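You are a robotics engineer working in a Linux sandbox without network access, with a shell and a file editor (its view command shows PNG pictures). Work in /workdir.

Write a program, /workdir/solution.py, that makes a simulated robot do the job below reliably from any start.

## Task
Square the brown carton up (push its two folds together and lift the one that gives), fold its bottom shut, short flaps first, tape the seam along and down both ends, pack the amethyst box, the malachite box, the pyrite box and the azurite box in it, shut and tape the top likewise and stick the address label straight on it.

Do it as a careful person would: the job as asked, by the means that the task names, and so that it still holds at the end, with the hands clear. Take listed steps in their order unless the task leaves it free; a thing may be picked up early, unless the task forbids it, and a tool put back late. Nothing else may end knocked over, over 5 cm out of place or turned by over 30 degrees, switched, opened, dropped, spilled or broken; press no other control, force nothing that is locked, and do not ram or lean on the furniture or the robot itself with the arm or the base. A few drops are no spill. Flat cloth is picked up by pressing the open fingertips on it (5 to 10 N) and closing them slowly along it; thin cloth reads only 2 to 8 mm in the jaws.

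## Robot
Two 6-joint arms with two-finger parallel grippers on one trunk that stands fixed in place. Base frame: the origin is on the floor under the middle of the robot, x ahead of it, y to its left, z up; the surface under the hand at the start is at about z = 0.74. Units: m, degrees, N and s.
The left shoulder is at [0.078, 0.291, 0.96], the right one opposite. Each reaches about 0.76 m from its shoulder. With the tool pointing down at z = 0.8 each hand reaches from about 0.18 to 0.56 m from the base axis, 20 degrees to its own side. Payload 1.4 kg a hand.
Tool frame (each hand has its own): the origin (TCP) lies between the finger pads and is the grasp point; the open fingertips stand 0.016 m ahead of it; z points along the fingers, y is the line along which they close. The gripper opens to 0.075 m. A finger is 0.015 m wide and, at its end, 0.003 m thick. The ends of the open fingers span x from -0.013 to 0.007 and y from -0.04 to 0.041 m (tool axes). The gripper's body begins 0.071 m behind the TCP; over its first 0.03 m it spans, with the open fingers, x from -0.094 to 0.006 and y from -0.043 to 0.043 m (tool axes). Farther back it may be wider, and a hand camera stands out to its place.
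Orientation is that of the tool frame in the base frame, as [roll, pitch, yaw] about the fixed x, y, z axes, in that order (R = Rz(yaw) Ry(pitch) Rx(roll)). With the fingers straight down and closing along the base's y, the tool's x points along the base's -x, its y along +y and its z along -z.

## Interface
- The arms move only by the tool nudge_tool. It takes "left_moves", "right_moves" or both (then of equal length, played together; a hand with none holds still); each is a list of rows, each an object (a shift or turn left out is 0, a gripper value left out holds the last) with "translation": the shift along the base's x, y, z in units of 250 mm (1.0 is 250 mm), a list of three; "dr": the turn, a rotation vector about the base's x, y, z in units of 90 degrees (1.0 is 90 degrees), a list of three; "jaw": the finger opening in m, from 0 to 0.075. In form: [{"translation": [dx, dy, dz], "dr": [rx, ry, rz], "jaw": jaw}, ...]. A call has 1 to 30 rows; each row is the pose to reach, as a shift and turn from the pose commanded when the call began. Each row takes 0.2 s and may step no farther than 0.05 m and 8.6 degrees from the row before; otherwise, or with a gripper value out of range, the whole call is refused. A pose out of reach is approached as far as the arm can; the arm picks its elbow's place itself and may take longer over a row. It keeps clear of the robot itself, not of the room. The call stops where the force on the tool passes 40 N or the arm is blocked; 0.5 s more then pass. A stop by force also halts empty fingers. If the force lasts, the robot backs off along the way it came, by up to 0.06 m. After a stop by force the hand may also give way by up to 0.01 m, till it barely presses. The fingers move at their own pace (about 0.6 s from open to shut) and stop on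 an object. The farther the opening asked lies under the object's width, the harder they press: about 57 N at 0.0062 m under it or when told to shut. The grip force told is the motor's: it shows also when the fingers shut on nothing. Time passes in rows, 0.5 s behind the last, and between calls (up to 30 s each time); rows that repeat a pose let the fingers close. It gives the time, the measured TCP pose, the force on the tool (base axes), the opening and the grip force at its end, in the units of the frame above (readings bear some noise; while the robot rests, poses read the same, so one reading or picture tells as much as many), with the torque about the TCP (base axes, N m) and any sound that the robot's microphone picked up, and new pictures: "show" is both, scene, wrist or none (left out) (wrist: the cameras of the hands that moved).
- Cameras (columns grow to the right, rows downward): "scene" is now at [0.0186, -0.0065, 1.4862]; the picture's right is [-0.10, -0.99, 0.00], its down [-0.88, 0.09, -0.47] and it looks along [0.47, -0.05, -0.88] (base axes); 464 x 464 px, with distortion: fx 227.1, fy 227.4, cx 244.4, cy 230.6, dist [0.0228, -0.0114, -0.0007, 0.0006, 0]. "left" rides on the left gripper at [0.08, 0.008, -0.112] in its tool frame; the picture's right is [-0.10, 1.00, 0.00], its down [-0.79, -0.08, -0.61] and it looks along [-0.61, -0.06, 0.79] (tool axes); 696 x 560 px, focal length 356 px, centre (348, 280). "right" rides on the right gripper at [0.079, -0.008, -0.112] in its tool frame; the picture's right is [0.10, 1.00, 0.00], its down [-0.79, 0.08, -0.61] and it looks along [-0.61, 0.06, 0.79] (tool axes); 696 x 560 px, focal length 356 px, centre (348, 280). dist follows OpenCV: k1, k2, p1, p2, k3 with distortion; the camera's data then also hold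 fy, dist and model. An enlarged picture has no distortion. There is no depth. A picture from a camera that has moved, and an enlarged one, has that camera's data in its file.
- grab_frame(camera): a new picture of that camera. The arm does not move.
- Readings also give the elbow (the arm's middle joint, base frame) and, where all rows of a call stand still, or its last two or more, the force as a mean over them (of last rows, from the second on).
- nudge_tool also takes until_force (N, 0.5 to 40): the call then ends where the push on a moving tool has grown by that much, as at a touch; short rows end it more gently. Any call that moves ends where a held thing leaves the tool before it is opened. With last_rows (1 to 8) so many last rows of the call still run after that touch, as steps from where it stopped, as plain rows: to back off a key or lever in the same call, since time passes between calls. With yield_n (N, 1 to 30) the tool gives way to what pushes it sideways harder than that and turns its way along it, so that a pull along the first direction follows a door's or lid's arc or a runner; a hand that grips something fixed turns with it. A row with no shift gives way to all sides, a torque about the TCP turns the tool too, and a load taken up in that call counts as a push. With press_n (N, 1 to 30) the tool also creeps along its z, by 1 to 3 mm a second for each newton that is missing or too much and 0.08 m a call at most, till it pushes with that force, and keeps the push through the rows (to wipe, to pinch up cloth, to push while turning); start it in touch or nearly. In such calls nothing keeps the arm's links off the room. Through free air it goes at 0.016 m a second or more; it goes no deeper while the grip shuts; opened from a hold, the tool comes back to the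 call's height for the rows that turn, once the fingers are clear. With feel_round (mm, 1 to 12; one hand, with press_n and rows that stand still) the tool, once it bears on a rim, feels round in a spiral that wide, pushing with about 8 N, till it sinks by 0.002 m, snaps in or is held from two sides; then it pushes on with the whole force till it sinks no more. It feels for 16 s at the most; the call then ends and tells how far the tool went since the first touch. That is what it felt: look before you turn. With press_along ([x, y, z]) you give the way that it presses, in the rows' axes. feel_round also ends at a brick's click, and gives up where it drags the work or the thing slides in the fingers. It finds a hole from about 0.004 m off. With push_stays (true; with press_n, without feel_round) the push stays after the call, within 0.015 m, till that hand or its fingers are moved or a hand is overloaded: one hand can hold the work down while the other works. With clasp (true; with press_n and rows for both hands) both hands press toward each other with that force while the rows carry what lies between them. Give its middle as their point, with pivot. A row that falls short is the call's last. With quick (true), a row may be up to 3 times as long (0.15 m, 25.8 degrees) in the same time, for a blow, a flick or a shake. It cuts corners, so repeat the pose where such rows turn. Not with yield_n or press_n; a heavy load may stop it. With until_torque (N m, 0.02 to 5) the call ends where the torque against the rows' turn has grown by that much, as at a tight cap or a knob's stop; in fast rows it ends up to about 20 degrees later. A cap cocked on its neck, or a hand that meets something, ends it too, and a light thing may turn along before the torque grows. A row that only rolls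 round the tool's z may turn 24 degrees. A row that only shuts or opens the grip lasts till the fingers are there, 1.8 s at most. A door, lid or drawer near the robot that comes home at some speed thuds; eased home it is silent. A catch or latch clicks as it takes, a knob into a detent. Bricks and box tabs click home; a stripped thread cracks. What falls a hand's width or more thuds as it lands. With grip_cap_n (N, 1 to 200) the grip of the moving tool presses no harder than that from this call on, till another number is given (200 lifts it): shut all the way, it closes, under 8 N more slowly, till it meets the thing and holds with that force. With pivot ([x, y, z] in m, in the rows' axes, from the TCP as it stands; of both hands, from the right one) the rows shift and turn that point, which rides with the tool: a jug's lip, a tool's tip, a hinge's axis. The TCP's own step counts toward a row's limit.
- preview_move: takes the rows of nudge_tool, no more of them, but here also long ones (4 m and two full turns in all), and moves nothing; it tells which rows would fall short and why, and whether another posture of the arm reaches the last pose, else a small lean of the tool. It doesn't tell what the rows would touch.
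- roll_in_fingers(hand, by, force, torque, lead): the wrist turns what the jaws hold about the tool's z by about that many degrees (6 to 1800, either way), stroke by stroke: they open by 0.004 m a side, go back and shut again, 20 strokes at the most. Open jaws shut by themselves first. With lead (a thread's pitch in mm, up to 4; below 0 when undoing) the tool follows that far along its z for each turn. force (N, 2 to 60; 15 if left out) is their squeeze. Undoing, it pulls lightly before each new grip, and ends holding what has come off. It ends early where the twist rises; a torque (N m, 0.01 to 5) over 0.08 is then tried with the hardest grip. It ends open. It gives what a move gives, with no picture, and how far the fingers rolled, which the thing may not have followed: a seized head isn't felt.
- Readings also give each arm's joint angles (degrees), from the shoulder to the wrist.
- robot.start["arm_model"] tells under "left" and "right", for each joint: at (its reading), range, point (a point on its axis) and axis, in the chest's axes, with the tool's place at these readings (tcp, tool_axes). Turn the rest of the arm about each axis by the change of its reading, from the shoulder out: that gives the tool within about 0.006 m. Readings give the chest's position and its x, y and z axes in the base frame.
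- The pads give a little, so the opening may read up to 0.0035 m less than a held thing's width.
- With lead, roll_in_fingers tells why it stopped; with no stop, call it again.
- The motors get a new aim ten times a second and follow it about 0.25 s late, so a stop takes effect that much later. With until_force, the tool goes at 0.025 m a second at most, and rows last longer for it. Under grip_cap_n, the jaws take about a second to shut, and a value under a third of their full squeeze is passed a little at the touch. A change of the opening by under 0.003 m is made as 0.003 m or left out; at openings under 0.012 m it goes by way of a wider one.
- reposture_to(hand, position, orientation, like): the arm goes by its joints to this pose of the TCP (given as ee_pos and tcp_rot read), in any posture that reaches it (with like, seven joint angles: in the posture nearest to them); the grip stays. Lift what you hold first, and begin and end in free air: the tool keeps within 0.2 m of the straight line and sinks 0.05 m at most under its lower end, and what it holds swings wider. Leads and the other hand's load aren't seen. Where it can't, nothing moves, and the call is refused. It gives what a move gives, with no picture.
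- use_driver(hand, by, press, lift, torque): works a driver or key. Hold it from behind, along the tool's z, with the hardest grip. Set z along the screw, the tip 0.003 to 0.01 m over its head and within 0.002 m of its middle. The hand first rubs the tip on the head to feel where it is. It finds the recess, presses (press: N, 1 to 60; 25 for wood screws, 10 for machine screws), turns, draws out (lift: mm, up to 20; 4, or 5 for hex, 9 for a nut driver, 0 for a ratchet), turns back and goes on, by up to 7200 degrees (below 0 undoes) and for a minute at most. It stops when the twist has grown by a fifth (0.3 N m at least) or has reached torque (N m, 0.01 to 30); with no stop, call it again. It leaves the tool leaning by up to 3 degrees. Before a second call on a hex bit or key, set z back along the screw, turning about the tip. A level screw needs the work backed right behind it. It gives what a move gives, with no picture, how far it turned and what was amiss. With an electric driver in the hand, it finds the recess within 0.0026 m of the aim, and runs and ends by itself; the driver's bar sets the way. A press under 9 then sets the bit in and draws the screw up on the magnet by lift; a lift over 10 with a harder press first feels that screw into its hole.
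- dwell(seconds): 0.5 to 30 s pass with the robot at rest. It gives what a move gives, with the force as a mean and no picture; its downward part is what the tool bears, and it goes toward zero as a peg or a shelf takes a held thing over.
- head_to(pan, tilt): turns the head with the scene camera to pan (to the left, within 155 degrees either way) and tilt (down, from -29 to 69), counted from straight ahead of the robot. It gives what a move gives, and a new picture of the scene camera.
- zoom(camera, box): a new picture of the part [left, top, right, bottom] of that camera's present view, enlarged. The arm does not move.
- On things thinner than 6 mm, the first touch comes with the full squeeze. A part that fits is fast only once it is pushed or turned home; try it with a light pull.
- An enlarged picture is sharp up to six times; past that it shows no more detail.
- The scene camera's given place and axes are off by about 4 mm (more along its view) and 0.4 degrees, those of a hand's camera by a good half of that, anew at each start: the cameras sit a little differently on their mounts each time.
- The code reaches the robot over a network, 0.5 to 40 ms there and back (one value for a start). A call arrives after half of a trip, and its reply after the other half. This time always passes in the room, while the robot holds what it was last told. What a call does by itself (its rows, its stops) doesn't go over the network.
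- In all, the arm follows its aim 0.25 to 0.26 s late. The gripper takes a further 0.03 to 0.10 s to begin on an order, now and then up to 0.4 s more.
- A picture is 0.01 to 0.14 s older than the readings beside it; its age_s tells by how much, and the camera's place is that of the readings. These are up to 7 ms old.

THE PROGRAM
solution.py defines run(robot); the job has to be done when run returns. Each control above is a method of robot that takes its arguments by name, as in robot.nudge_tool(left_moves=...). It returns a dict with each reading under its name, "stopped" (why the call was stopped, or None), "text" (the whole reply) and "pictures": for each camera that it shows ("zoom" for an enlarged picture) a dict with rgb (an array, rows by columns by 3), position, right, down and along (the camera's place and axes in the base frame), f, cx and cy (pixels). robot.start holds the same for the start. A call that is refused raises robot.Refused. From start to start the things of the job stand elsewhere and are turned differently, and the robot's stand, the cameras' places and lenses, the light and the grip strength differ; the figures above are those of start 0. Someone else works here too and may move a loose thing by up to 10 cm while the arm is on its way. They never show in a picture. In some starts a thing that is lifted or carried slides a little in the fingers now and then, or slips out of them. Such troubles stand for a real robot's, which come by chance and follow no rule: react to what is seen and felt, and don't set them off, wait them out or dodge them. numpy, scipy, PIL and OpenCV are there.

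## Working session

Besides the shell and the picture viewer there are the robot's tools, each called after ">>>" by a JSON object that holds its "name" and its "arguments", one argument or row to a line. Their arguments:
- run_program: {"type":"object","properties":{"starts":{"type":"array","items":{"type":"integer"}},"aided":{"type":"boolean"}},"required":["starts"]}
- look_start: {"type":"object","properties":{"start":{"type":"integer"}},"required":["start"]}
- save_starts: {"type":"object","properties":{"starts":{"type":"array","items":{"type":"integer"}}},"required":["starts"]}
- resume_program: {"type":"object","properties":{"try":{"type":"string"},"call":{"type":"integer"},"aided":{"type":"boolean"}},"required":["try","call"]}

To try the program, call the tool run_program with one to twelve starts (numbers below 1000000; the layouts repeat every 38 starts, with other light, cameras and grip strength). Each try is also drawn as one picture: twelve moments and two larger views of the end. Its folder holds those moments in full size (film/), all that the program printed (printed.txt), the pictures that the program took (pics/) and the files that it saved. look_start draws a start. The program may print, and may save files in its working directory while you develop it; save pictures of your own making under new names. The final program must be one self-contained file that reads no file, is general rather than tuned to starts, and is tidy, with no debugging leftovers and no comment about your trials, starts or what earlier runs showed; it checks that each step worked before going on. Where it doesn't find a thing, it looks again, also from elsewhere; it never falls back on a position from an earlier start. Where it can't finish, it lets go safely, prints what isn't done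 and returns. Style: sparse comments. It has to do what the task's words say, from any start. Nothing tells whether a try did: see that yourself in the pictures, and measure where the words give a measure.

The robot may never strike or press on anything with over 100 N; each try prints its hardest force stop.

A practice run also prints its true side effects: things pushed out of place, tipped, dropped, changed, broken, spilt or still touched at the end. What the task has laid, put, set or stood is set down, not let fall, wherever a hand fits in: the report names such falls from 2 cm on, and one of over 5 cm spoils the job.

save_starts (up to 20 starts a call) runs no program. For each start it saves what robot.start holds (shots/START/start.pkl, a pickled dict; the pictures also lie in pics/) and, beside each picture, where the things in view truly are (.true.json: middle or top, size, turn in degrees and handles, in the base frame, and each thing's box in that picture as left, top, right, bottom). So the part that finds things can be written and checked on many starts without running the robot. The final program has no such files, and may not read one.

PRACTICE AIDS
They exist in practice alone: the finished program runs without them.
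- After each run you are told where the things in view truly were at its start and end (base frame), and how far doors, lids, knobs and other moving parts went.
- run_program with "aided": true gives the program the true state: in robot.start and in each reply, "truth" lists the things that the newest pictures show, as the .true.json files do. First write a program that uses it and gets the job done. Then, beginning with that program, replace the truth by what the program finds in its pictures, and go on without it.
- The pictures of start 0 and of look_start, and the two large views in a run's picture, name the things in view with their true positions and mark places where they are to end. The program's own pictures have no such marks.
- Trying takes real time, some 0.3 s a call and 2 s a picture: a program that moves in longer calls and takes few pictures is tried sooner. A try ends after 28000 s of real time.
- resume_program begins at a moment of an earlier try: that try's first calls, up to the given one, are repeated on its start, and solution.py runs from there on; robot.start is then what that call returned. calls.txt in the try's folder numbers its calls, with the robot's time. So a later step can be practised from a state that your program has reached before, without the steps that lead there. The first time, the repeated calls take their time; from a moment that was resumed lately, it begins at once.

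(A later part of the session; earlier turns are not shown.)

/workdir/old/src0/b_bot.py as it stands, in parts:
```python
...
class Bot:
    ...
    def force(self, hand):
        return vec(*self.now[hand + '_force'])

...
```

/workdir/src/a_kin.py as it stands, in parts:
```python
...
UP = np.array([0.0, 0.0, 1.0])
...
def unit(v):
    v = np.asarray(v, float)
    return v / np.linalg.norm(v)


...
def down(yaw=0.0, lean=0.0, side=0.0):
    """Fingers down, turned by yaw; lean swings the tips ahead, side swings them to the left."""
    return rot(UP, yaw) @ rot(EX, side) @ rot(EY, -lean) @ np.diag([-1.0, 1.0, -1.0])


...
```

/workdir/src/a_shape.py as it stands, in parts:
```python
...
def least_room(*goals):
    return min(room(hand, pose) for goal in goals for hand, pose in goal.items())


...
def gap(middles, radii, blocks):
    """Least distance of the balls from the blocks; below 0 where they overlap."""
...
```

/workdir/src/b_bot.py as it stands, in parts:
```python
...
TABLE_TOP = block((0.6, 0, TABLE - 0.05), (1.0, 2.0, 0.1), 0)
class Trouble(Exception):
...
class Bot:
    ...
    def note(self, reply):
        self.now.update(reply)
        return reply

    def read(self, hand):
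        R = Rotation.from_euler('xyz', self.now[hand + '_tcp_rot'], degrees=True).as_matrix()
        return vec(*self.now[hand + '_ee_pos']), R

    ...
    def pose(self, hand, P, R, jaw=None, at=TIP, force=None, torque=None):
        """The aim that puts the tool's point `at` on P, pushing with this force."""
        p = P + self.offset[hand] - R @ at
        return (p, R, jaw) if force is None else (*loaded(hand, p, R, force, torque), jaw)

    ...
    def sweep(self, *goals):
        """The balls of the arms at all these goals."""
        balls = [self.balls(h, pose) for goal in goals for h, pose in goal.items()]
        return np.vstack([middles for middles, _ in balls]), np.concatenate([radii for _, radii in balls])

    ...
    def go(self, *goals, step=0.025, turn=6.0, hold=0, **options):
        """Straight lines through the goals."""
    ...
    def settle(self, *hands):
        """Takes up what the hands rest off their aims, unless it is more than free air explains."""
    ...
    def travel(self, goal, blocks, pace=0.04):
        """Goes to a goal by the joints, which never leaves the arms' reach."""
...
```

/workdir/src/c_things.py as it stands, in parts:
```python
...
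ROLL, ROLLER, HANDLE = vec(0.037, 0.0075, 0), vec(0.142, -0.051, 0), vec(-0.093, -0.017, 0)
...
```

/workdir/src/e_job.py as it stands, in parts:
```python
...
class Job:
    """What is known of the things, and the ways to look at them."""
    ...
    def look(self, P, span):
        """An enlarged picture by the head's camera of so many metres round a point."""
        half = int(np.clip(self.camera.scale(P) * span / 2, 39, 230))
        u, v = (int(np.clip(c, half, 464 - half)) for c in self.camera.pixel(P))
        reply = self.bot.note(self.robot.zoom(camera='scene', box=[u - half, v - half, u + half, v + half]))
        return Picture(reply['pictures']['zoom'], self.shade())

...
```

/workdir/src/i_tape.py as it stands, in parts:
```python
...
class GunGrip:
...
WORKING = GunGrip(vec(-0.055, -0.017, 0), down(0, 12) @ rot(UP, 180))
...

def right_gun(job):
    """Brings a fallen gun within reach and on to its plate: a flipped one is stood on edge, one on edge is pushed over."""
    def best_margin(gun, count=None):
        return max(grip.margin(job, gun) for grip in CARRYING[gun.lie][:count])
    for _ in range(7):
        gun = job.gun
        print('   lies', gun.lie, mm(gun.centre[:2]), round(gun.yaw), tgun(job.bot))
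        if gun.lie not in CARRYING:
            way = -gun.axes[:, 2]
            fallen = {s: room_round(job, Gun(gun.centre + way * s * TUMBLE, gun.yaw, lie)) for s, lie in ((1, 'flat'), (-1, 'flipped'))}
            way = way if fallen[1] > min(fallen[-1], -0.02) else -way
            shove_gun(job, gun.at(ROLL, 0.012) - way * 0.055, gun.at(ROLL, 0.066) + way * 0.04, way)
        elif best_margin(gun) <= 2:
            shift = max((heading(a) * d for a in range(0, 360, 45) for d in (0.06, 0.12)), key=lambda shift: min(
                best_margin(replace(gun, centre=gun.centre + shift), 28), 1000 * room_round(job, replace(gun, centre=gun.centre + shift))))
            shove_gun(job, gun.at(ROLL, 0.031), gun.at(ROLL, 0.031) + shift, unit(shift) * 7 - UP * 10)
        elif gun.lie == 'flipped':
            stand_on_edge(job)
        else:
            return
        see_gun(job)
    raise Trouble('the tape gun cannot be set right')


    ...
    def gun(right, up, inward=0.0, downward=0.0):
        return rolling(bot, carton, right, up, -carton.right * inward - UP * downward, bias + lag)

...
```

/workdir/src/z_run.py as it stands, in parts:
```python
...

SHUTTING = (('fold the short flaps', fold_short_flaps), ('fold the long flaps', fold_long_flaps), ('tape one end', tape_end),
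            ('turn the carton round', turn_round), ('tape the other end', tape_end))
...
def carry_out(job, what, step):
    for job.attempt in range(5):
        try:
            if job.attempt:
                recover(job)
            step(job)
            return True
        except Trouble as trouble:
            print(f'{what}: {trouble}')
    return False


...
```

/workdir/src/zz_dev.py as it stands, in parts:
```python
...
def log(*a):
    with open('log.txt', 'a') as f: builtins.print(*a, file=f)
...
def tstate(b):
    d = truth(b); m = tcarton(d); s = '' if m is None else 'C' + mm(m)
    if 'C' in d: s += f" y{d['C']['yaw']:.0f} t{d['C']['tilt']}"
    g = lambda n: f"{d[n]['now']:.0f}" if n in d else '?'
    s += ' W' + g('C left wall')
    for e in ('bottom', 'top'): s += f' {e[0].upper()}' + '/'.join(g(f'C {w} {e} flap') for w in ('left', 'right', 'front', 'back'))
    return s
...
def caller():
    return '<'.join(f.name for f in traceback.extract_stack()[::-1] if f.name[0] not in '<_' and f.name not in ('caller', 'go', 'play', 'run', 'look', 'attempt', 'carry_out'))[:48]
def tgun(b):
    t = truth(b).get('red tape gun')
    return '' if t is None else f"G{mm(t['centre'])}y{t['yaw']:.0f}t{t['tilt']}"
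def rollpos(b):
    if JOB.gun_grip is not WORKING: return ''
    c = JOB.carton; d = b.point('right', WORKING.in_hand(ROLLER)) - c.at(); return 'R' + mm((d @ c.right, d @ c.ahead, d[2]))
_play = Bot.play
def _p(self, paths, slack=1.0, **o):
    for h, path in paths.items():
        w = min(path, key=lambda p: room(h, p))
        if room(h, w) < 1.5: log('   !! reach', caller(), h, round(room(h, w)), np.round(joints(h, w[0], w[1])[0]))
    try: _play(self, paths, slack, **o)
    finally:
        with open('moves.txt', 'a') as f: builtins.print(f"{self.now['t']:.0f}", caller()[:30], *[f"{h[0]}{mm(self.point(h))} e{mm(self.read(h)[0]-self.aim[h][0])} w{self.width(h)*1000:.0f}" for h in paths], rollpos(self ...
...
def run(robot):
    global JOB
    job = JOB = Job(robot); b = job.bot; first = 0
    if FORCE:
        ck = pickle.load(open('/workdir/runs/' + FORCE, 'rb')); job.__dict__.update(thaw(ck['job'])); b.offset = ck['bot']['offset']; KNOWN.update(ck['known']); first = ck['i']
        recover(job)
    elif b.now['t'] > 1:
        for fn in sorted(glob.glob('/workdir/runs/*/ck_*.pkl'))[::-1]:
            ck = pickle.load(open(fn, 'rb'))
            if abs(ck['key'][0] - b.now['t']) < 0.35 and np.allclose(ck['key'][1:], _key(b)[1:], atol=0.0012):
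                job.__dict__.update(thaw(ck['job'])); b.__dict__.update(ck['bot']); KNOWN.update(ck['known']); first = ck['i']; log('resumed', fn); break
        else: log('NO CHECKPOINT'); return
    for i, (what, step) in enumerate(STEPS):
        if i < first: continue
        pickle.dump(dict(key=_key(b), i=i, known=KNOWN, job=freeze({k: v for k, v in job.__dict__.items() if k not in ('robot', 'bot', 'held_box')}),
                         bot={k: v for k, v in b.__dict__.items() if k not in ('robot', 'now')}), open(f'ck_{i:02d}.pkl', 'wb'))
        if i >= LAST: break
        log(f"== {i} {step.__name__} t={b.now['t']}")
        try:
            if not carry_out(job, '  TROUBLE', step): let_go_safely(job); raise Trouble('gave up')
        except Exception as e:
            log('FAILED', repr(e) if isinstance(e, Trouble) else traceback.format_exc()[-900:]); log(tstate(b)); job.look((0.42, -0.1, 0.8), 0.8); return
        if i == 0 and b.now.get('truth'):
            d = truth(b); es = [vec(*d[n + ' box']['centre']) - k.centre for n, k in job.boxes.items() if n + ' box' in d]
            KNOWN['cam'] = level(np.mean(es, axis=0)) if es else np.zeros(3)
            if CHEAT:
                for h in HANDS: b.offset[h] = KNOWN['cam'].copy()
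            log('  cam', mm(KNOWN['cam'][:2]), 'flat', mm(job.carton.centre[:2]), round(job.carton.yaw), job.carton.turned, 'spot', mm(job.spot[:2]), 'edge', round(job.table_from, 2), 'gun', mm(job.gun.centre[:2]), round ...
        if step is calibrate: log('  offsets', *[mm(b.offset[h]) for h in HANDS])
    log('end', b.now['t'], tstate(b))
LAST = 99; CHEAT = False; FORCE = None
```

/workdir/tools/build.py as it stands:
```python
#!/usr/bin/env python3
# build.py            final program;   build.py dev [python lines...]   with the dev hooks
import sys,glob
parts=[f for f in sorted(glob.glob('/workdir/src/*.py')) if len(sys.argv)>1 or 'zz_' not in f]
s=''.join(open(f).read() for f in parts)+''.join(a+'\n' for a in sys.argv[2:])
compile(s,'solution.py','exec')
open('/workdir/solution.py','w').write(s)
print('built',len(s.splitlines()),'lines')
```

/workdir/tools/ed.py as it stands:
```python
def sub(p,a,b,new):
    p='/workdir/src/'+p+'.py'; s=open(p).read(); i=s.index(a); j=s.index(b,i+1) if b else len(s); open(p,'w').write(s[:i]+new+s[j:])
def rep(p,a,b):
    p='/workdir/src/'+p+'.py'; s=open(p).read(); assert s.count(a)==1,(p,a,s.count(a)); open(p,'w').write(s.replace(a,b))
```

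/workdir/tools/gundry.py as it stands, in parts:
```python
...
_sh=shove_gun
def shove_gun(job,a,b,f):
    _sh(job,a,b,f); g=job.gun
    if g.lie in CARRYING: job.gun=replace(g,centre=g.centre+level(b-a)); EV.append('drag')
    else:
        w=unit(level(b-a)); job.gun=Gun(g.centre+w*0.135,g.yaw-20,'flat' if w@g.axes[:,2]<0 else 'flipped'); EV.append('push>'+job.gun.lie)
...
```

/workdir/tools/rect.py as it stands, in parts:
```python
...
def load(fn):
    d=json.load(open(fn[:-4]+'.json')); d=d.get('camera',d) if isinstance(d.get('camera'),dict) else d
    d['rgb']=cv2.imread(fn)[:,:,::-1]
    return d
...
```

```bash
cd /workdir && awk '$1>=676 && $1<=722' runs/104_start6/moves.txt | cut -c1-140 | grep -v draw_back; echo; awk '$1>=815 && $1<=935' runs/104_start6/moves.txt | cut -c1-140 | grep -E "shove|carry|put_gun"
```

```text
680 travel<travel<stroke<tape_end l[364 -106 986] e[-6 -1 -1] w75 R[201 3 -106]  C[369 -104 859] y87 t90 W92 B101/102/91/91 T?/?/?/0 
681 settle<stroke<tape_end l[372 -107 987] e[2 -2 -0] w75 R[200 3 -106]  C[369 -104 859] y87 t90 W92 B101/102/91/91 T?/?/?/0 
686 stroke<tape_end l[369 -95 919] e[35 -46 88] w36 R[200 3 -106]  C[364 -103 859] y87 t90 W92 B101/102/91/91 T?/-0/?/? 
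688 stroke<tape_end r[375 -335 1073] e[-2 2 -38] w22 R[168 6 -27]  C[364 -103 859] y87 t90 W92 B101/102/91/91 T?/-0/?/? 
690 stroke<tape_end r[375 -327 1160] e[0 -1 -36] w22 R[161 7 59]  C[364 -103 859] y87 t90 W92 B101/102/91/91 T?/?/?/1 
691 find_bias<stroke<tape_end r[389 -219 1151] e[-3 -2 -35] w22 R[50 16 51]  C[364 -103 859] y87 t90 W92 B101/102/91/91 T?/?/?/0 
692 find_bias<stroke<tape_end r[391 -219 1149] e[-2 -1 -30] w22 R[49 19 49]  C[364 -103 859] y87 t90 W92 B101/102/91/91 T?/?/?/0 
692 find_bias<stroke<tape_end r[390 -218 1140] e[-2 -1 -32] w22 R[49 18 41]  C[364 -103 859] y87 t90 W92 B101/102/91/91 T?/?/?/0 
693 find_bias<stroke<tape_end r[390 -218 1135] e[-3 -1 -30] w22 R[49 18 35]  C[364 -103 859] y87 t90 W92 B101/102/91/91 T?/?/?/0 
694 find_bias<stroke<tape_end r[390 -219 1128] e[-3 -2 -31] w22 R[49 17 28]  C[364 -103 859] y87 t90 W92 B101/102/91/91 T?/?/?/0 
695 find_bias<stroke<tape_end r[391 -219 1124] e[-3 -3 -27] w22 R[49 19 24]  C[364 -103 859] y87 t90 W92 B101/102/91/91 T?/?/?/0 
696 find_bias<stroke<tape_end r[392 -217 1124] e[-2 -1 -21] w22 R[45 23 25]  C[364 -103 859] y87 t90 W92 B101/102/91/91 T?/?/?/0 
696 find_bias<stroke<tape_end r[389 -222 1156] e[-3 0 -29] w22 R[51 17 56]  C[364 -103 859] y87 t90 W92 B101/102/91/91 T?/?/?/0 
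697 bring<set_on<stroke<tape_end r[384 -234 1146] e[-3 -1 -30] w22 l[367 -94 918] e[39 -47 86] w35 R[64 12 46]  C[364 -103 859] y87 t90 W92 
698 bring<set_on<stroke<tape_end r[382 -238 1138] e[-2 -2 -31] w22 l[367 -94 918] e[39 -46 86] w35 R[68 9 38]  C[364 -103 859] y87 t90 W92 B
700 set_on<stroke<tape_end r[379 -234 1122] e[5 5 22] w22 l[368 -94 918] e[39 -47 86] w35 R[70 1 22]  C[364 -103 859] y87 t90 W92 B101/102/9
704 stroke<tape_end r[382 -297 1131] e[0 0 0] w0 l[372 -99 927] e[0 0 0] w35 R[131 23 30]  C[364 -104 859] y87 t90 W92 B102/102/91/91 T-0/?/
716 travel<travel<park<try_to<let_ l[138 488 922] e[-2 4 -9] w47 r[145 -500 932] e[-1 -2 1] w0   C[362 -103 859] y87 t90 W92 B102/?/?/91 T-0
716 settle<try_to<let_go_safely<re l[139 486 930] e[-2 2 -1] w47 r[147 -499 931] e[0 -1 0] w0   C[362 -103 859] y87 t90 W92 B102/?/?/91 T-0/

827 carry_gun<put_gun<tape_end r[445 -431 965] e[0 0 0] w0 R[158 72 -66] G[501 -317 789]y155t90 C[358 -94 859] y88 t90 W93 B102/?/91/91 T1/?
853 travel<travel<shove_gun<right_ r[491 -265 850] e[-0 -2 3] w0  G[501 -318 789]y155t90 C[358 -94 859] y88 t90 W93 B102/102/91/91 T?/?/?/0 
854 settle<shove_gun<right_gun<mov r[490 -265 845] e[-1 -2 -2] w0  G[501 -318 789]y155t90 C[358 -94 859] y88 t90 W93 B102/102/91/91 T?/?/?/0
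859 shove_gun<right_gun<move_gun<t r[452 -348 855] e[0 1 -6] w0  G[482 -368 793]y174t103 C[358 -94 859] y88 t90 W93 B102/102/91/91 T?/?/?/0 
860 shove_gun<right_gun<move_gun<t r[449 -350 893] e[-2 -0 -8] w0  G[485 -359 789]y170t90 C[358 -94 859] y88 t90 W93 B102/102/91/91 T?/?/?/0
868 travel<travel<shove_gun<right_ r[454 -308 846] e[-4 2 -2] w0  G[485 -359 789]y170t90 C[358 -94 859] y88 t90 W93 B102/102/91/91 T?/?/?/0 
869 settle<shove_gun<right_gun<mov r[459 -309 846] e[2 1 -1] w0  G[485 -359 789]y170t90 C[358 -94 859] y88 t90 W93 B102/102/91/91 T?/?/?/0 
874 shove_gun<right_gun<move_gun<t r[443 -405 857] e[2 -1 -4] w0  G[480 -407 794]y-172t111 C[358 -94 859] y88 t90 W93 B102/102/91/91 T?/?/?/
875 shove_gun<right_gun<move_gun<t r[443 -406 895] e[2 -2 -6] w0  G[481 -390 789]y-180t90 C[358 -94 859] y88 t90 W93 B102/102/91/91 T?/?/?/0
882 travel<travel<shove_gun<right_ r[451 -468 845] e[3 -3 -2] w0  G[481 -390 789]y-180t90 C[358 -94 859] y88 t90 W93 B102/102/91/91 T?/?/?/0
883 settle<shove_gun<right_gun<mov r[449 -466 843] e[0 -1 -4] w0  G[481 -390 789]y-180t90 C[358 -94 859] y88 t90 W93 B102/102/91/91 T?/?/?/0
888 shove_gun<right_gun<move_gun<t r[444 -369 858] e[1 1 -3] w0  G[489 -278 769]y160t0 C[358 -62 859] y91 t90 W93 B102/102/91/91 T?/?/?/0 
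888 shove_gun<right_gun<move_gun<t r[443 -370 897] e[1 1 -4] w0  G[489 -278 769]y160t0 C[358 -62 859] y91 t90 W93 B102/102/91/91 T?/?/?/0 
911 carry_gun<put_gun<move_gun<tap r[396 -598 780] e[-9 -4 -19] w22  G[440 -510 798]y43t3  y91 t90 W93 B?/?/?/? T2/?/?/? 
911 carry_gun<put_gun<move_gun<tap r[396 -598 780] e[-9 -4 -19] w22  G[440 -510 798]y43t3  y91 t90 W93 B?/?/?/? T2/?/?/? 
913 put_gun<move_gun<tape_end r[395 -598 754] e[1 -4 -3] w22  G[440 -511 774]y43t2  y91 t90 W93 B?/?/?/? T2/?/?/? 
916 grip<put_gun<move_gun<tape_end r[396 -600 753] e[2 -5 -4] w60  G[440 -514 769]y42t0  y91 t90 W93 B?/?/?/? T2/?/?/? 
917 put_gun<move_gun<tape_end r[390 -595 804] e[-4 -1 -12] w60  G[440 -514 769]y42t0  y91 t90 W93 B102/?/?/? T2/?/?/? 
```

```bash
cd /workdir && for d in runs/0[7-9]*_start* runs/10*_start*; do [ -f $d/log.txt ] || continue; n=$(grep -c "^   wall" $d/log.txt); k=$(grep -c "right hand): the held thing left" $d/log.txt); l=$(grep -c "left hand): the held thing left" $d/log.txt); g=$(grep -c "^   gun " $d/log.txt); if [ $g -gt 0 ]; then echo -n "${d##*/}:w$n,g$g,R$k,L$l  "; fi; done | fold -w 200
```

```text
080_start4:w0,g2,R0,L0  081_start4:w0,g2,R0,L0  082_start4:w0,g3,R0,L0  084_start4:w2,g3,R0,L0  090_start20:w3,g4,R0,L0  090_start25:w0,g2,R0,L0  090_start4:w3,g4,R0,L0  090_start8:w2,g3,R0,L1  091_st
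art4:w1,g2,R0,L0  092_start14:w2,g3,R0,L0  092_start2:w5,g7,R0,L0  092_start21:w4,g8,R0,L0  092_start25:w3,g12,R0,L0  092_start33:w2,g3,R0,L0  092_start8:w1,g3,R1,L0  093_start14:w2,g4,R1,L0  093_star
t2:w4,g6,R0,L0  093_start21:w4,g6,R0,L0  093_start33:w5,g12,R1,L0  093_start34:w4,g6,R0,L0  093_start5:w4,g5,R0,L0  093_start8:w4,g6,R0,L0  095_start17:w0,g2,R0,L0  095_start6:w0,g1,R0,L0  096_start11
:w2,g3,R0,L1  096_start13:w4,g5,R0,L0  096_start16:w2,g3,R0,L0  096_start17:w2,g5,R1,L0  096_start19:w4,g4,R0,L0  096_start29:w4,g5,R0,L0  096_start3:w4,g6,R0,L0  096_start5:w2,g4,R1,L1  096_start6:w1
,g3,R1,L0  096_start9:w4,g7,R1,L0  099_start29:w0,g1,R0,L0  100_start5:w0,g1,R0,L0  101_start6:w0,g1,R0,L0  102_start6:w0,g6,R0,L0  103_start6:w0,g7,R1,L0  104_start6:w1,g7,R2,L0  
```

```bash
cd /workdir && python3 - <<'EOF'
exec(open('tools/ed.py').read())
sub('i_tape','def shove_gun','def right_gun','''def shove_gun(job, force, start, *way):
    """Closed fingertips come down at the start, and go the way with this force."""
    bot, blocks = job.bot, job.blocks() + [TABLE_TOP]

    def at(R, P, push=None):
        return {'right': bot.pose('right', P, R, 0, force=push)}

    def merit(R):
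        return min(least_room(at(R, start + UP * 0.04), at(R, start), at(R, way[-1], force), at(R, way[-1] + UP * 0.04)),
                   1000 * gap(*bot.sweep(at(R, start + UP * 0.02)), blocks), 12) - 6 * R[2, 2]
    R = max((down(*a) for a in itertools.product(range(-120, 61, 30), (-20, 0, 15, 30, 45), (0, 20, -20))), key=merit)
    job.travel(at(R, start + UP * 0.04))
    bot.settle('right')
    bot.go(at(R, start), at(R, start, UP * force[2]), *[at(R, P, force) for P in (start, *way)], at(R, way[-1]), step=0.008)
    bot.go(at(R, way[-1] + UP * 0.04))


''')
rep('i_tape','shove_gun(job, gun.at(ROLL, 0.012) - way * 0.055, gun.at(ROLL, 0.066) + way * 0.04, way)',
  'shove_gun(job, way, *[gun.at(ROLL, up) + way * d for d, up in ((-0.055, 0.016), (0.01, 0.052), (0.075, 0.056))])')
rep('i_tape','shove_gun(job, gun.at(ROLL, 0.031), gun.at(ROLL, 0.031) + shift, unit(shift) * 7 - UP * 10)',
  'shove_gun(job, unit(shift) * 7 - UP * 10, gun.at(ROLL, 0.031), gun.at(ROLL, 0.031) + shift)')
rep('zz_dev','''    try: _play(self, paths, slack, **o)
''','''    if JOB.gun_grip is not WORKING: DROP[0] = None
    elif DROP[0] is None and DROP[1] < DROPS: DROP[0] = self.now['t'] + RNG.uniform(*WHEN)
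    if DROP[0] is not None and DROP[0] < self.now['t'] + 0.5 + 0.2 * len(next(iter(paths.values()))):
        k = int((DROP[0] - self.now['t']) / 0.2); DROP[0] = None; DROP[1] += 1; d, DROP[1] = DROP[1], 99
        if k > 0: _play(self, {h: p[:k] for h, p in paths.items()}, slack, **o)
        log('  FORCED DROP', caller(), rollpos(self)); self.load['right'] = ()
        self.note(self.robot.nudge_tool(right_moves=[{'jaw': 0.032}] * 3 + [{'jaw': 0.0}] * 3)); DROP[1] = d
        log('     fell', tgun(self), tstate(self)); JOB.look((0.42, -0.2, 0.8), 0.7)
        raise Trouble('forced drop')
    try: _play(self, paths, slack, **o)
''')
rep('zz_dev','''    job = JOB = Job(robot); b = job.bot; first = 0
''','''    global RNG
    job = JOB = Job(robot); b = job.bot; first = 0; RNG = np.random.default_rng(int(abs(b.now['left_ee_pos'][0]) * 1e4) + SEED)
''')
rep('zz_dev','LAST = 99;','DROP = [None, 0]; DROPS = 0; WHEN = (2, 58); SEED = 0; LAST = 99;')
rep('z_run','for job.attempt in range(5):','for job.attempt in range(ATTEMPTS):')
rep('z_run','SHUTTING = (','ATTEMPTS = 6\nSHUTTING = (')
s=open('tools/gundry.py').read().replace('def shove_gun(job,a,b,f):\n    _sh(job,a,b,f); g=job.gun','def shove_gun(job,f,a,*w):\n    _sh(job,f,a,*w); g=job.gun; b=w[-1]'); open('tools/gundry.py','w').write(s)
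EOF
timeout 100 python3 tools/gundry.py 0 3; python3 tools/build.py dev "LAST=7; DROPS=4; ATTEMPTS=9"; grep -n "job.attempt" src/*.py | cut -c1-150
```

```text
0 flat [ 0.37 -0.57] -174 edge 0.3 spot [ 0.39 -0.07] take take ok 3s
1 flipped [ 0.6  -0.53] 162 edge 0.2 spot [ 0.37 -0.07] drag take edge push>flat take take ok 7s
2 flipped [ 0.38 -0.31] -147 edge 0.25 spot [ 0.37 -0.07] take edge push>flat take take ok 5s
built 2562 lines
src/f_open.py:124:            return Folds(job.bot, job.carton, folds.along, (26, 24, 28, 22, 27)[job.attempt % 5])
src/f_open.py:139:    if any(felt[h] > folds.floor[h] + 0.007 + 0.002 * job.attempt for h in HANDS):
src/f_open.py:144:    for angle, force, bear in ((5, 14, 5), (6, 20 + min(job.attempt, 3), 5), (16, 17, 4), (30, 12, 3), (45, 8, 2)):
src/f_open.py:382:    if job.attempt and wrap(taped_yaw() + 90) < -50:
src/f_open.py:384:    yaw = wrap(taped_yaw() + 90) - 90 if job.attempt else job.carton.yaw
src/g_flaps.py:94:    pinches = standing(job.see_carton()) if job.attempt else pinches
src/z_run.py:64:    for job.attempt in range(ATTEMPTS):
src/z_run.py:66:            if job.attempt:
```

>>> {"name": "run_program", "arguments": {
  "starts": [11,15,18,22,23,24,26,30],
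  "aided": true
}}

```text
start 11: the program ran to its end; ended at 817 s after 494 calls; force stops 0; side effects: none; picture: runs/105_start11/film.png
truly, at the start (base frame, m): brown carton middle [0.38, -0.185, 0.742], turned -90.0 degrees; amethyst box middle [0.249, 0.028, 0.757], turned -111.0 degrees; brown carton inside top [0.337, -0.185, 0.813], turned -90.0 degrees; malachite box middle [0.266, 0.142, 0.757], turned 55.0 degrees; pyrite box middle [0.377, 0.022, 0.757], turned -93.0 degrees; azurite box middle [0.407, 0.113, 0.757], turned -47.0 degrees; address label middle [0.51, 0.07, 0.815], turned -90.0 degrees; brown carton left wall middle [0.38, -0.15, 0.748], turned to 2.0 degrees (shut 90.0, open 0.0); brown carton front bottom flap middle [0.296, -0.185, 0.742], turned to 0.0 degrees (shut 90.0, open 0.0); brown carton back wall middle [0.38, -0.325, 0.751], turned to 178.0 degrees (shut 90.0, open 0.0); brown carton left bottom flap middle [0.3, -0.15, 0.748], turned to 0.0 degrees (shut 90.0, open 0.0); brown carton front top flap middle [0.463, -0.185, 0.742], turned to 0.0 degrees (shut 90.0, open 0.0); brown carton left top flap middle [0.459, -0.15, 0.748], turned to 0.0 degrees (shut 90.0, open 0.0); brown carton back bottom flap middle [0.296, -0.325, 0.751], turned to 0.0 degrees (shut 90.0, open 0.0); brown carton back top flap middle [0.463, -0.325, 0.751], turned to 0.0 degrees (shut 90.0, open 0.0); label feeder middle [0.536, 0.07, 0.777], turned -90.0 degrees
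truly, at the end (base frame, m): brown carton middle [0.292, -0.058, 0.859], turned -108.0 degrees; amethyst box middle [0.364, 0.219, 0.757], turned -178.0 degrees; brown carton inside top [0.361, -0.08, 0.901], turned -108.0 degrees; malachite box middle [0.266, 0.142, 0.757], turned 55.0 degrees; pyrite box middle [0.362, 0.134, 0.757], turned -179.0 degrees; azurite box middle [0.475, 0.219, 0.757], turned 1.0 degrees; address label middle [0.51, 0.07, 0.815], turned -90.0 degrees; brown carton right wall middle [0.327, -0.184, 0.859], turned to 87.7 degrees (shut 90.0, open 0.0); brown carton right top flap middle [0.327, -0.183, 0.779], turned to 1.3 degrees (shut 90.0, open 0.0); brown carton right bottom flap middle [0.339, -0.151, 0.897], turned to 99.4 degrees (shut 90.0, open 0.0); brown carton front bottom flap middle [0.326, -0.069, 0.907], turned to 90.7 degrees (shut 90.0, open 0.0)
truly, parts that move: brown carton left wall turns from 90 (shut) to 0 (open) degrees: 2 at the start, 2 to 135 on the way, 87.7 at the end; brown carton front bottom flap turns from 90 (shut) to 0 (open) degrees: 0 at the start, 0 to 90.7 on the way, 90.7 at the end; brown carton back wall turns from 90 (shut) to 0 (open) degrees: 178 at the start, 45 to 178 on the way, 92.3 at the end; brown carton left bottom flap turns from 90 (shut) to 0 (open) degrees: 0 at the start, 0 to 168.2 on the way, 100.9 at the end; brown carton front top flap turns from 90 (shut) to 0 (open) degrees: 0 at the start, -0.6 to 1.1 on the way, -0.6 at the end; brown carton left top flap turns from 90 (shut) to 0 (open) degrees: 0 at the start, 0 to 5.1 on the way, 1.1 at the end; brown carton back bottom flap turns from 90 (shut) to 0 (open) degrees: 0 at the start, -8 to 90.7 on the way, 90.6 at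 the end; brown carton back top flap turns from 90 (shut) to 0 (open) degrees: 0 at the start, -1.9 to 3.3 on the way, -0.1 at the end

start 15: the program ran to its end; ended at 923 s after 526 calls; force stops 0; side effects: none; picture: runs/105_start15/film.png
truly, at the start (base frame, m): brown carton middle [0.442, -0.148, 0.742], turned -100.0 degrees; amethyst box middle [0.335, 0.022, 0.757], turned -85.0 degrees; brown carton inside top [0.4, -0.14, 0.813], turned -100.0 degrees; malachite box middle [0.368, 0.12, 0.757], turned -17.0 degrees; pyrite box middle [0.48, 0.015, 0.757], turned -81.0 degrees; azurite box middle [0.4, 0.223, 0.757], turned -121.0 degrees; address label middle [0.56, 0.07, 0.815], turned -90.0 degrees; brown carton left bottom flap middle [0.369, -0.099, 0.748], turned to 0.0 degrees (shut 90.0, open 0.0); brown carton front bottom flap middle [0.359, -0.133, 0.742], turned to 0.0 degrees (shut 90.0, open 0.0); brown carton left wall middle [0.448, -0.113, 0.748], turned to 2.0 degrees (shut 90.0, open 0.0); brown carton back bottom flap middle [0.334, -0.27, 0.751], turned to 0.0 degrees (shut 90.0, open 0.0); brown carton back wall middle [0.416, -0.286, 0.751], turned to 178.0 degrees (shut 90.0, open 0.0); brown carton left top flap middle [0.527, -0.128, 0.748], turned to 0.0 degrees (shut 90.0, open 0.0); brown carton front top flap middle [0.524, -0.163, 0.742], turned to 0.0 degrees (shut 90.0, open 0.0); brown carton back top flap middle [0.499, -0.301, 0.751], turned to 0.0 degrees (shut 90.0, open 0.0); label feeder middle [0.586, 0.07, 0.777], turned -90.0 degrees
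truly, at the end (base frame, m): brown carton middle [0.277, -0.022, 0.859], turned -89.0 degrees; amethyst box middle [0.323, 0.297, 0.757], turned 1.0 degrees; brown carton inside top [0.348, -0.021, 0.901], turned -89.0 degrees; malachite box middle [0.368, 0.12, 0.757], turned -17.0 degrees; pyrite box middle [0.491, 0.213, 0.757], turned -178.0 degrees; azurite box middle [0.4, 0.223, 0.757], turned -121.0 degrees; address label middle [0.56, 0.07, 0.815], turned -90.0 degrees; red tape gun middle [0.355, -0.368, 0.789], turned 98.0 degrees; brown carton right wall middle [0.35, -0.13, 0.859], turned to 88.0 degrees (shut 90.0, open 0.0); brown carton right bottom flap middle [0.351, -0.095, 0.897], turned to 100.1 degrees (shut 90.0, open 0.0)
truly, parts that move: brown carton left bottom flap turns from 90 (shut) to 0 (open) degrees: 0 at the start, 0 to 165.6 on the way, 101.5 at the end; brown carton front bottom flap turns from 90 (shut) to 0 (open) degrees: 0 at the start, 0 to 90.8 on the way, 90.8 at the end; brown carton left wall turns from 90 (shut) to 0 (open) degrees: 2 at the start, 2 to 135 on the way, 88 at the end; brown carton back bottom flap turns from 90 (shut) to 0 (open) degrees: 0 at the start, -5.8 to 90.7 on the way, 90.7 at the end; brown carton back wall turns from 90 (shut) to 0 (open) degrees: 178 at the start, 45 to 178 on the way, 92 at the end; brown carton left top flap turns from 90 (shut) to 0 (open) degrees: 0 at the start, 0 to 0 on the way, 0 at the end; brown carton front top flap turns from 90 (shut) to 0 (open) degrees: 0 at the start, -0.4 to 1.1 on the way, 0.4 at the end; brown carton back top flap turns from 90 (shut) to 0 (open) degrees: 0 at the start, 0 to 1.9 on the way, 1.3 at the end

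start 18: the program ran to its end; ended at 928 s after 535 calls; force stops 0; side effects: none; picture: runs/105_start18/film.png
truly, at the start (base frame, m): brown carton middle [0.43, -0.135, 0.742], turned -90.0 degrees; amethyst box middle [0.468, 0.256, 0.757], turned 0.0 degrees; brown carton inside top [0.387, -0.135, 0.813], turned -90.0 degrees; malachite box middle [0.389, 0.128, 0.757], turned 64.0 degrees; pyrite box middle [0.597, -0.036, 0.757], turned -70.0 degrees; azurite box middle [0.346, 0.264, 0.757], turned -10.0 degrees; address label middle [0.56, 0.12, 0.815], turned -90.0 degrees; brown carton right bottom flap middle [0.35, -0.31, 0.744], turned to -0.0 degrees (shut 90.0, open 0.0); brown carton back bottom flap middle [0.346, -0.275, 0.751], turned to 0.0 degrees (shut 90.0, open 0.0); label feeder middle [0.586, 0.12, 0.777], turned -90.0 degrees; red tape gun middle [0.464, -0.506, 0.769], turned 10.0 degrees; brown carton right wall middle [0.43, -0.31, 0.744], turned to 2.0 degrees (shut 90.0, open 0.0); brown carton back wall middle [0.43, -0.275, 0.751], turned to 178.0 degrees (shut 90.0, open 0.0); brown carton left bottom flap middle [0.35, -0.1, 0.748], turned to 0.0 degrees (shut 90.0, open 0.0); brown carton left wall middle [0.43, -0.1, 0.748], turned to 2.0 degrees (shut 90.0, open 0.0); brown carton back top flap middle [0.513, -0.275, 0.751], turned to 0.0 degrees (shut 90.0, open 0.0)
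truly, at the end (base frame, m): brown carton middle [0.31, -0.058, 0.859], turned -87.0 degrees; amethyst box middle [0.468, 0.256, 0.757], turned 0.0 degrees; brown carton inside top [0.382, -0.054, 0.901], turned -87.0 degrees; malachite box middle [0.354, 0.153, 0.757], turned 3.0 degrees; pyrite box middle [0.402, 0.349, 0.757], turned 1.0 degrees; azurite box middle [0.317, 0.306, 0.757], turned -11.0 degrees; address label middle [0.56, 0.12, 0.815], turned -90.0 degrees; red tape gun middle [0.505, -0.508, 0.789], turned 101.0 degrees; brown carton right wall middle [0.387, -0.164, 0.859], turned to 87.7 degrees (shut 90.0, open 0.0); brown carton right bottom flap middle [0.387, -0.129, 0.895], turned to 103.5 degrees (shut 90.0, open 0.0)
truly, parts that move: brown carton right bottom flap turns from 90 (shut) to 0 (open) degrees: -0 at the start, -0 to 165.4 on the way, 103.5 at the end; brown carton back bottom flap turns from 90 (shut) to 0 (open) degrees: 0 at the start, -10.5 to 90.8 on the way, 90.8 at the end; brown carton right wall turns from 90 (shut) to 0 (open) degrees: 2 at the start, 2 to 135 on the way, 87.7 at the end; brown carton back wall turns from 90 (shut) to 0 (open) degrees: 178 at the start, 45 to 178 on the way, 92.3 at the end; brown carton left bottom flap turns from 90 (shut) to 0 (open) degrees: 0 at the start, 0 to 167.1 on the way, 100.6 at the end; brown carton left wall turns from 90 (shut) to 0 (open) degrees: 2 at the start, 2 to 135 on the way, 87.7 at the end; brown carton back top flap turns from 90 (shut) to 0 (open) degrees: 0 at the start, -0.2 to 5.4 on the way, 1.8 at the end; brown carton front bottom flap turns from 90 (shut) to 0 (open) degrees: 0 at the start, 0 to 90.2 on the way, 89.7 at the end

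start 22: the program ran to its end; ended at 1254 s after 665 calls; force stops 0; side effects: none; picture: runs/105_start22/film.png
truly, at the start (base frame, m): brown carton middle [0.446, -0.1, 0.742], turned -74.0 degrees; amethyst box middle [0.438, 0.069, 0.757], turned -77.0 degrees; brown carton inside top [0.406, -0.112, 0.813], turned -74.0 degrees; malachite box middle [0.414, 0.169, 0.757], turned -134.0 degrees; pyrite box middle [0.667, -0.058, 0.757], turned -108.0 degrees; azurite box middle [0.501, 0.22, 0.757], turned -78.0 degrees; address label middle [0.605, 0.157, 0.815], turned -119.0 degrees; brown carton left bottom flap middle [0.36, -0.088, 0.748], turned to 0.0 degrees (shut 90.0, open 0.0); brown carton front bottom flap middle [0.366, -0.123, 0.742], turned to 0.0 degrees (shut 90.0, open 0.0); brown carton left wall middle [0.437, -0.066, 0.748], turned to 2.0 degrees (shut 90.0, open 0.0); brown carton back bottom flap middle [0.403, -0.258, 0.751], turned to 0.0 degrees (shut 90.0, open 0.0); brown carton back wall middle [0.484, -0.235, 0.751], turned to 178.0 degrees (shut 90.0, open 0.0); brown carton left top flap middle [0.514, -0.045, 0.748], turned to 0.0 degrees (shut 90.0, open 0.0); brown carton front top flap middle [0.527, -0.077, 0.742], turned to 0.0 degrees (shut 90.0, open 0.0); brown carton back top flap middle [0.565, -0.212, 0.751], turned to 0.0 degrees (shut 90.0, open 0.0)
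truly, at the end (base frame, m): brown carton middle [0.304, 0.011, 0.859], turned -88.0 degrees; amethyst box middle [0.364, 0.273, 0.757], turned -3.0 degrees; brown carton inside top [0.376, 0.013, 0.901], turned -88.0 degrees; malachite box middle [0.414, 0.17, 0.757], turned -135.0 degrees; pyrite box middle [0.48, 0.104, 0.757], turned -54.0 degrees; azurite box middle [0.501, 0.22, 0.757], turned -78.0 degrees; address label middle [0.605, 0.157, 0.815], turned -119.0 degrees; red tape gun middle [0.408, -0.32, 0.789], turned 100.0 degrees; brown carton left wall middle [0.373, 0.117, 0.859], turned to 87.3 degrees (shut 90.0, open 0.0)
truly, parts that move: brown carton left bottom flap turns from 90 (shut) to 0 (open) degrees: 0 at the start, 0 to 165.2 on the way, 100.3 at the end; brown carton front bottom flap turns from 90 (shut) to 0 (open) degrees: 0 at the start, 0 to 90.6 on the way, 90.6 at the end; brown carton left wall turns from 90 (shut) to 0 (open) degrees: 2 at the start, 2 to 135 on the way, 87.3 at the end; brown carton back bottom flap turns from 90 (shut) to 0 (open) degrees: 0 at the start, -10.6 to 90.6 on the way, 90.6 at the end; brown carton back wall turns from 90 (shut) to 0 (open) degrees: 178 at the start, 45 to 178 on the way, 92.7 at the end; brown carton left top flap turns from 90 (shut) to 0 (open) degrees: 0 at the start, 0 to 1.3 on the way, 1.3 at the end; brown carton front top flap turns from 90 (shut) to 0 (open) degrees: 0 at the start, 0 to 1.1 on the way, 0.2 at the end; brown carton back top flap turns from 90 (shut) to 0 (open) degrees: 0 at the start, 0 to 3 on the way, 1.2 at the end

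start 23: the program ran to its end; ended at 558 s after 377 calls; force stops 0; side effects: none; picture: runs/105_start23/film.png
truly, at the start (base frame, m): brown carton middle [0.304, -0.008, 0.742], turned -49.0 degrees; amethyst box middle [0.37, 0.408, 0.757], turned -84.0 degrees; brown carton inside top [0.272, -0.036, 0.813], turned -49.0 degrees; malachite box middle [0.331, 0.262, 0.757], turned 137.0 degrees; pyrite box middle [0.217, 0.174, 0.757], turned 134.0 degrees; azurite box middle [0.221, 0.264, 0.757], turned -146.0 degrees; address label middle [0.468, 0.162, 0.815], turned -93.0 degrees; brown carton left wall middle [0.281, 0.018, 0.748], turned to 2.0 degrees (shut 90.0, open 0.0); brown carton left top flap middle [0.342, 0.07, 0.748], turned to 0.0 degrees (shut 90.0, open 0.0); brown carton left bottom flap middle [0.221, -0.034, 0.748], turned to 0.0 degrees (shut 90.0, open 0.0); brown carton front top flap middle [0.368, 0.046, 0.742], turned to 0.0 degrees (shut 90.0, open 0.0); brown carton front bottom flap middle [0.241, -0.063, 0.742], turned to 0.0 degrees (shut 90.0, open 0.0); brown carton back wall middle [0.396, -0.114, 0.751], turned to 178.0 degrees (shut 90.0, open 0.0); brown carton back top flap middle [0.459, -0.06, 0.751], turned to 0.0 degrees (shut 90.0, open 0.0); brown carton back bottom flap middle [0.332, -0.169, 0.751], turned to 0.0 degrees (shut 90.0, open 0.0); label feeder middle [0.494, 0.161, 0.777], turned -93.0 degrees
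truly, at the end (base frame, m): brown carton middle [0.318, 0.027, 0.742], turned -78.0 degrees; amethyst box middle [0.37, 0.408, 0.757], turned -84.0 degrees; brown carton inside top [0.277, 0.019, 0.813], turned -78.0 degrees; malachite box middle [0.331, 0.262, 0.757], turned 137.0 degrees; pyrite box middle [0.438, 0.3, 0.757], turned 177.0 degrees; azurite box middle [0.221, 0.264, 0.757], turned -146.0 degrees; address label middle [0.468, 0.162, 0.815], turned -93.0 degrees; red tape gun middle [0.387, -0.445, 0.769], turned 36.0 degrees; brown carton back bottom flap middle [0.264, -0.127, 0.751], turned to 0.0 degrees (shut 90.0, open 0.0)
truly, parts that move: brown carton left wall turns from 90 (shut) to 0 (open) degrees: 2 at the start, 2 to 2 on the way, 2 at the end; brown carton left top flap turns from 90 (shut) to 0 (open) degrees: 0 at the start, 0 to 0 on the way, 0 at the end; brown carton left bottom flap turns from 90 (shut) to 0 (open) degrees: 0 at the start, 0 to 0 on the way, 0 at the end; brown carton front top flap turns from 90 (shut) to 0 (open) degrees: 0 at the start, 0 to 0 on the way, 0 at the end; brown carton front bottom flap turns from 90 (shut) to 0 (open) degrees: 0 at the start, 0 to 0 on the way, 0 at the end; brown carton back wall turns from 90 (shut) to 0 (open) degrees: 178 at the start, 178 to 178 on the way, 178 at the end; brown carton back top flap turns from 90 (shut) to 0 (open) degrees: 0 at the start, 0 to 0 on the way, 0 at the end; brown carton back bottom flap turns from 90 (shut) to 0 (open) degrees: 0 at the start, 0 to 0 on the way, 0 at the end

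start 24: the program ran to its end; ended at 597 s after 295 calls; force stops 0; side effects: swap gun on the floor; picture: runs/105_start24/film.png
truly, at the start (base frame, m): brown carton middle [0.407, -0.127, 0.742], turned -84.0 degrees; amethyst box middle [0.248, 0.316, 0.757], turned -72.0 degrees; malachite box middle [0.256, 0.211, 0.757], turned 106.0 degrees; pyrite box middle [0.358, 0.106, 0.757], turned 151.0 degrees; azurite box middle [0.251, 0.088, 0.757], turned 54.0 degrees; address label middle [0.516, 0.072, 0.815], turned -72.0 degrees; brown carton left bottom flap middle [0.324, -0.1, 0.748], turned to 0.0 degrees (shut 90.0, open 0.0); brown carton front bottom flap middle [0.324, -0.136, 0.742], turned to 0.0 degrees (shut 90.0, open 0.0); brown carton left wall middle [0.404, -0.092, 0.748], turned to 2.0 degrees (shut 90.0, open 0.0); label feeder middle [0.54, 0.08, 0.777], turned -72.0 degrees; brown carton left top flap middle [0.483, -0.083, 0.748], turned to 0.0 degrees (shut 90.0, open 0.0); brown carton back bottom flap middle [0.339, -0.275, 0.751], turned to 0.0 degrees (shut 90.0, open 0.0); brown carton front top flap middle [0.491, -0.118, 0.742], turned to 0.0 degrees (shut 90.0, open 0.0); brown carton back wall middle [0.423, -0.266, 0.751], turned to 178.0 degrees (shut 90.0, open 0.0); brown carton back top flap middle [0.506, -0.257, 0.751], turned to 0.0 degrees (shut 90.0, open 0.0)
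truly, at the end (base frame, m): brown carton middle [0.274, -0.371, 0.79], turned 51.0 degrees; amethyst box middle [0.248, 0.316, 0.757], turned -72.0 degrees; malachite box middle [0.256, 0.211, 0.757], turned 106.0 degrees; pyrite box middle [0.478, 0.221, 0.757], turned 178.0 degrees; azurite box middle [0.365, 0.219, 0.757], turned -2.0 degrees; address label middle [0.516, 0.072, 0.815], turned -72.0 degrees; brown carton left top flap middle [0.262, -0.494, 0.873], turned to 1.2 degrees (shut 90.0, open 0.0); brown carton front top flap middle [0.272, -0.369, 0.874], turned to 1.0 degrees (shut 90.0, open 0.0); brown carton left wall middle [0.264, -0.497, 0.793], turned to 87.7 degrees (shut 90.0, open 0.0); brown carton left bottom flap middle [0.286, -0.47, 0.754], turned to 98.6 degrees (shut 90.0, open 0.0); brown carton back top flap middle [0.386, -0.455, 0.879], turned to 1.2 degrees (shut 90.0, open 0.0); brown carton front bottom flap middle [0.303, -0.395, 0.742], turned to 87.7 degrees (shut 90.0, open 0.0); brown carton back wall middle [0.389, -0.458, 0.795], turned to 92.3 degrees (shut 90.0, open 0.0); brown carton back bottom flap middle [0.363, -0.436, 0.745], turned to 88.0 degrees (shut 90.0, open 0.0); brown carton right top flap middle [0.396, -0.33, 0.873], turned to 1.0 degrees (shut 90.0, open 0.0); brown carton right bottom flap middle [0.379, -0.361, 0.753], turned to 97.4 degrees (shut 90.0, open 0.0)
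truly, parts that move: brown carton left bottom flap turns from 90 (shut) to 0 (open) degrees: 0 at the start, 0 to 167.9 on the way, 98.6 at the end; brown carton front bottom flap turns from 90 (shut) to 0 (open) degrees: 0 at the start, 0 to 90.3 on the way, 87.7 at the end; brown carton left wall turns from 90 (shut) to 0 (open) degrees: 2 at the start, 2 to 135 on the way, 87.7 at the end; brown carton left top flap turns from 90 (shut) to 0 (open) degrees: 0 at the start, 0 to 3.6 on the way, 1.2 at the end; brown carton back bottom flap turns from 90 (shut) to 0 (open) degrees: 0 at the start, -11.2 to 90.7 on the way, 88 at the end; brown carton front top flap turns from 90 (shut) to 0 (open) degrees: 0 at the start, 0 to 1.2 on the way, 1 at the end; brown carton back wall turns from 90 (shut) to 0 (open) degrees: 178 at the start, 45 to 178 on the way, 92.3 at the end; brown carton back top flap turns from 90 (shut) to 0 (open) degrees: 0 at the start, 0 to 3.9 on the way, 1.2 at the end

start 26: the program ran to its end; ended at 451 s after 273 calls; force stops 0; side effects: swap gun is still touched; picture: runs/105_start26/film.png
truly, at the start (base frame, m): brown carton middle [0.464, -0.06, 0.742], turned -118.0 degrees; amethyst box middle [0.31, 0.19, 0.757], turned 86.0 degrees; brown carton inside top [0.427, -0.041, 0.813], turned -118.0 degrees; malachite box middle [0.365, 0.312, 0.757], turned -3.0 degrees; pyrite box middle [0.436, 0.116, 0.757], turned -78.0 degrees; azurite box middle [0.462, 0.255, 0.757], turned -83.0 degrees; address label middle [0.606, 0.159, 0.815], turned -82.0 degrees; brown carton front bottom flap middle [0.39, -0.021, 0.742], turned to 0.0 degrees (shut 90.0, open 0.0); brown carton back bottom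 flap middle [0.325, -0.145, 0.751], turned to 0.0 degrees (shut 90.0, open 0.0); brown carton left bottom flap middle [0.41, 0.008, 0.748], turned to 0.0 degrees (shut 90.0, open 0.0); brown carton back wall middle [0.399, -0.184, 0.751], turned to 178.0 degrees (shut 90.0, open 0.0); brown carton left wall middle [0.48, -0.029, 0.748], turned to 2.0 degrees (shut 90.0, open 0.0); brown carton left top flap middle [0.551, -0.066, 0.748], turned to 0.0 degrees (shut 90.0, open 0.0); brown carton front top flap middle [0.538, -0.099, 0.742], turned to 0.0 degrees (shut 90.0, open 0.0); brown carton back top flap middle [0.473, -0.223, 0.751], turned to 0.0 degrees (shut 90.0, open 0.0); label feeder middle [0.632, 0.162, 0.777], turned -82.0 degrees
truly, at the end (base frame, m): brown carton middle [0.289, -0.037, 0.859], turned -78.0 degrees; amethyst box middle [0.31, 0.19, 0.757], turned 86.0 degrees; malachite box middle [0.365, 0.312, 0.757], turned -3.0 degrees; pyrite box middle [0.39, 0.182, 0.757], turned -47.0 degrees; azurite box middle [0.462, 0.255, 0.757], turned -83.0 degrees; address label middle [0.606, 0.159, 0.815], turned -82.0 degrees; red tape gun middle [0.222, -0.32, 0.755], turned -125.0 degrees
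truly, parts that move: brown carton front bottom flap turns from 90 (shut) to 0 (open) degrees: 0 at the start, 0 to 73.3 on the way, 40.9 at the end; brown carton back bottom flap turns from 90 (shut) to 0 (open) degrees: 0 at the start, -2.5 to 82.1 on the way, 47.7 at the end; brown carton left bottom flap turns from 90 (shut) to 0 (open) degrees: 0 at the start, 0 to 163.4 on the way, 98.9 at the end; brown carton back wall turns from 90 (shut) to 0 (open) degrees: 178 at the start, 45 to 178 on the way, 91.5 at the end; brown carton left wall turns from 90 (shut) to 0 (open) degrees: 2 at the start, 2 to 135 on the way, 88.5 at the end; brown carton left top flap turns from 90 (shut) to 0 (open) degrees: 0 at the start, 0 to 0 on the way, -0 at the end; brown carton front top flap turns from 90 (shut) to 0 (open) degrees: 0 at the start, -0.4 to 0.1 on the way, -0.4 at the end; brown carton back top flap turns from 90 (shut) to 0 (open) degrees: 0 at the start, 0 to 0.8 on the way, 0.8 at the end

start 30: the program ran to its end; ended at 1010 s after 590 calls; force stops 0; side effects: swap gun on the floor; picture: runs/105_start30/film.png
truly, at the start (base frame, m): brown carton middle [0.286, -0.11, 0.742], turned -68.0 degrees; amethyst box middle [0.215, 0.169, 0.757], turned 61.0 degrees; brown carton inside top [0.247, -0.126, 0.813], turned -68.0 degrees; malachite box middle [0.259, 0.252, 0.757], turned -5.0 degrees; pyrite box middle [0.528, -0.053, 0.757], turned 135.0 degrees; azurite box middle [0.323, 0.119, 0.757], turned 24.0 degrees; address label middle [0.414, 0.124, 0.815], turned -91.0 degrees; label feeder middle [0.44, 0.124, 0.777], turned -91.0 degrees; brown carton left wall middle [0.273, -0.078, 0.748], turned to 2.0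 degrees (shut 90.0, open 0.0); brown carton left bottom flap middle [0.198, -0.107, 0.748], turned to 0.0 degrees (shut 90.0, open 0.0); brown carton left top flap middle [0.347, -0.048, 0.748], turned to 0.0 degrees (shut 90.0, open 0.0); brown carton front bottom flap middle [0.208, -0.142, 0.742], turned to 0.0 degrees (shut 90.0, open 0.0); brown carton front top flap middle [0.364, -0.079, 0.742], turned to 0.0 degrees (shut 90.0, open 0.0); brown carton back wall middle [0.338, -0.24, 0.751], turned to 178.0 degrees (shut 90.0, open 0.0); brown carton back bottom flap middle [0.26, -0.271, 0.751], turned to 0.0 degrees (shut 90.0, open 0.0); brown carton back top flap middle [0.416, -0.209, 0.751], turned to 0.0 degrees (shut 90.0, open 0.0)
truly, at the end (base frame, m): brown carton middle [0.274, -0.078, 0.859], turned -87.0 degrees; amethyst box middle [0.366, 0.267, 0.757], turned 180.0 degrees; brown carton inside top [0.345, -0.075, 0.901], turned -87.0 degrees; malachite box middle [0.259, 0.252, 0.757], turned -5.0 degrees; pyrite box middle [0.271, 0.139, 0.757], turned -46.0 degrees; azurite box middle [0.361, 0.395, 0.757], turned -45.0 degrees; address label middle [0.414, 0.124, 0.815], turned -91.0 degrees; brown carton right wall middle [0.35, -0.182, 0.859], turned to 89.5 degrees (shut 90.0, open 0.0); brown carton right bottom flap middle [0.349, -0.147, 0.897], turned to 100.5 degrees (shut 90.0, open 0.0); brown carton front bottom flap middle [0.309, -0.077, 0.906], turned to 91.1 degrees (shut 90.0, open 0.0)
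truly, parts that move: brown carton left wall turns from 90 (shut) to 0 (open) degrees: 2 at the start, 2 to 135 on the way, 89.5 at the end; brown carton left bottom flap turns from 90 (shut) to 0 (open) degrees: 0 at the start, 0 to 163 on the way, 102.1 at the end; brown carton left top flap turns from 90 (shut) to 0 (open) degrees: 0 at the start, 0 to 0 on the way, -0 at the end; brown carton front bottom flap turns from 90 (shut) to 0 (open) degrees: 0 at the start, 0 to 91.1 on the way, 91.1 at the end; brown carton front top flap turns from 90 (shut) to 0 (open) degrees: 0 at the start, -0.4 to 1.2 on the way, 0.5 at the end; brown carton back wall turns from 90 (shut) to 0 (open) degrees: 178 at the start, 45 to 178 on the way, 90.5 at the end; brown carton back bottom flap turns from 90 (shut) to 0 (open) degrees: 0 at the start, -7.8 to 91 on the way, 91 at the end; brown carton back top flap turns from 90 (shut) to 0 (open) degrees: 0 at the start, 0 to 1.4 on the way, 1.4 at the end
```

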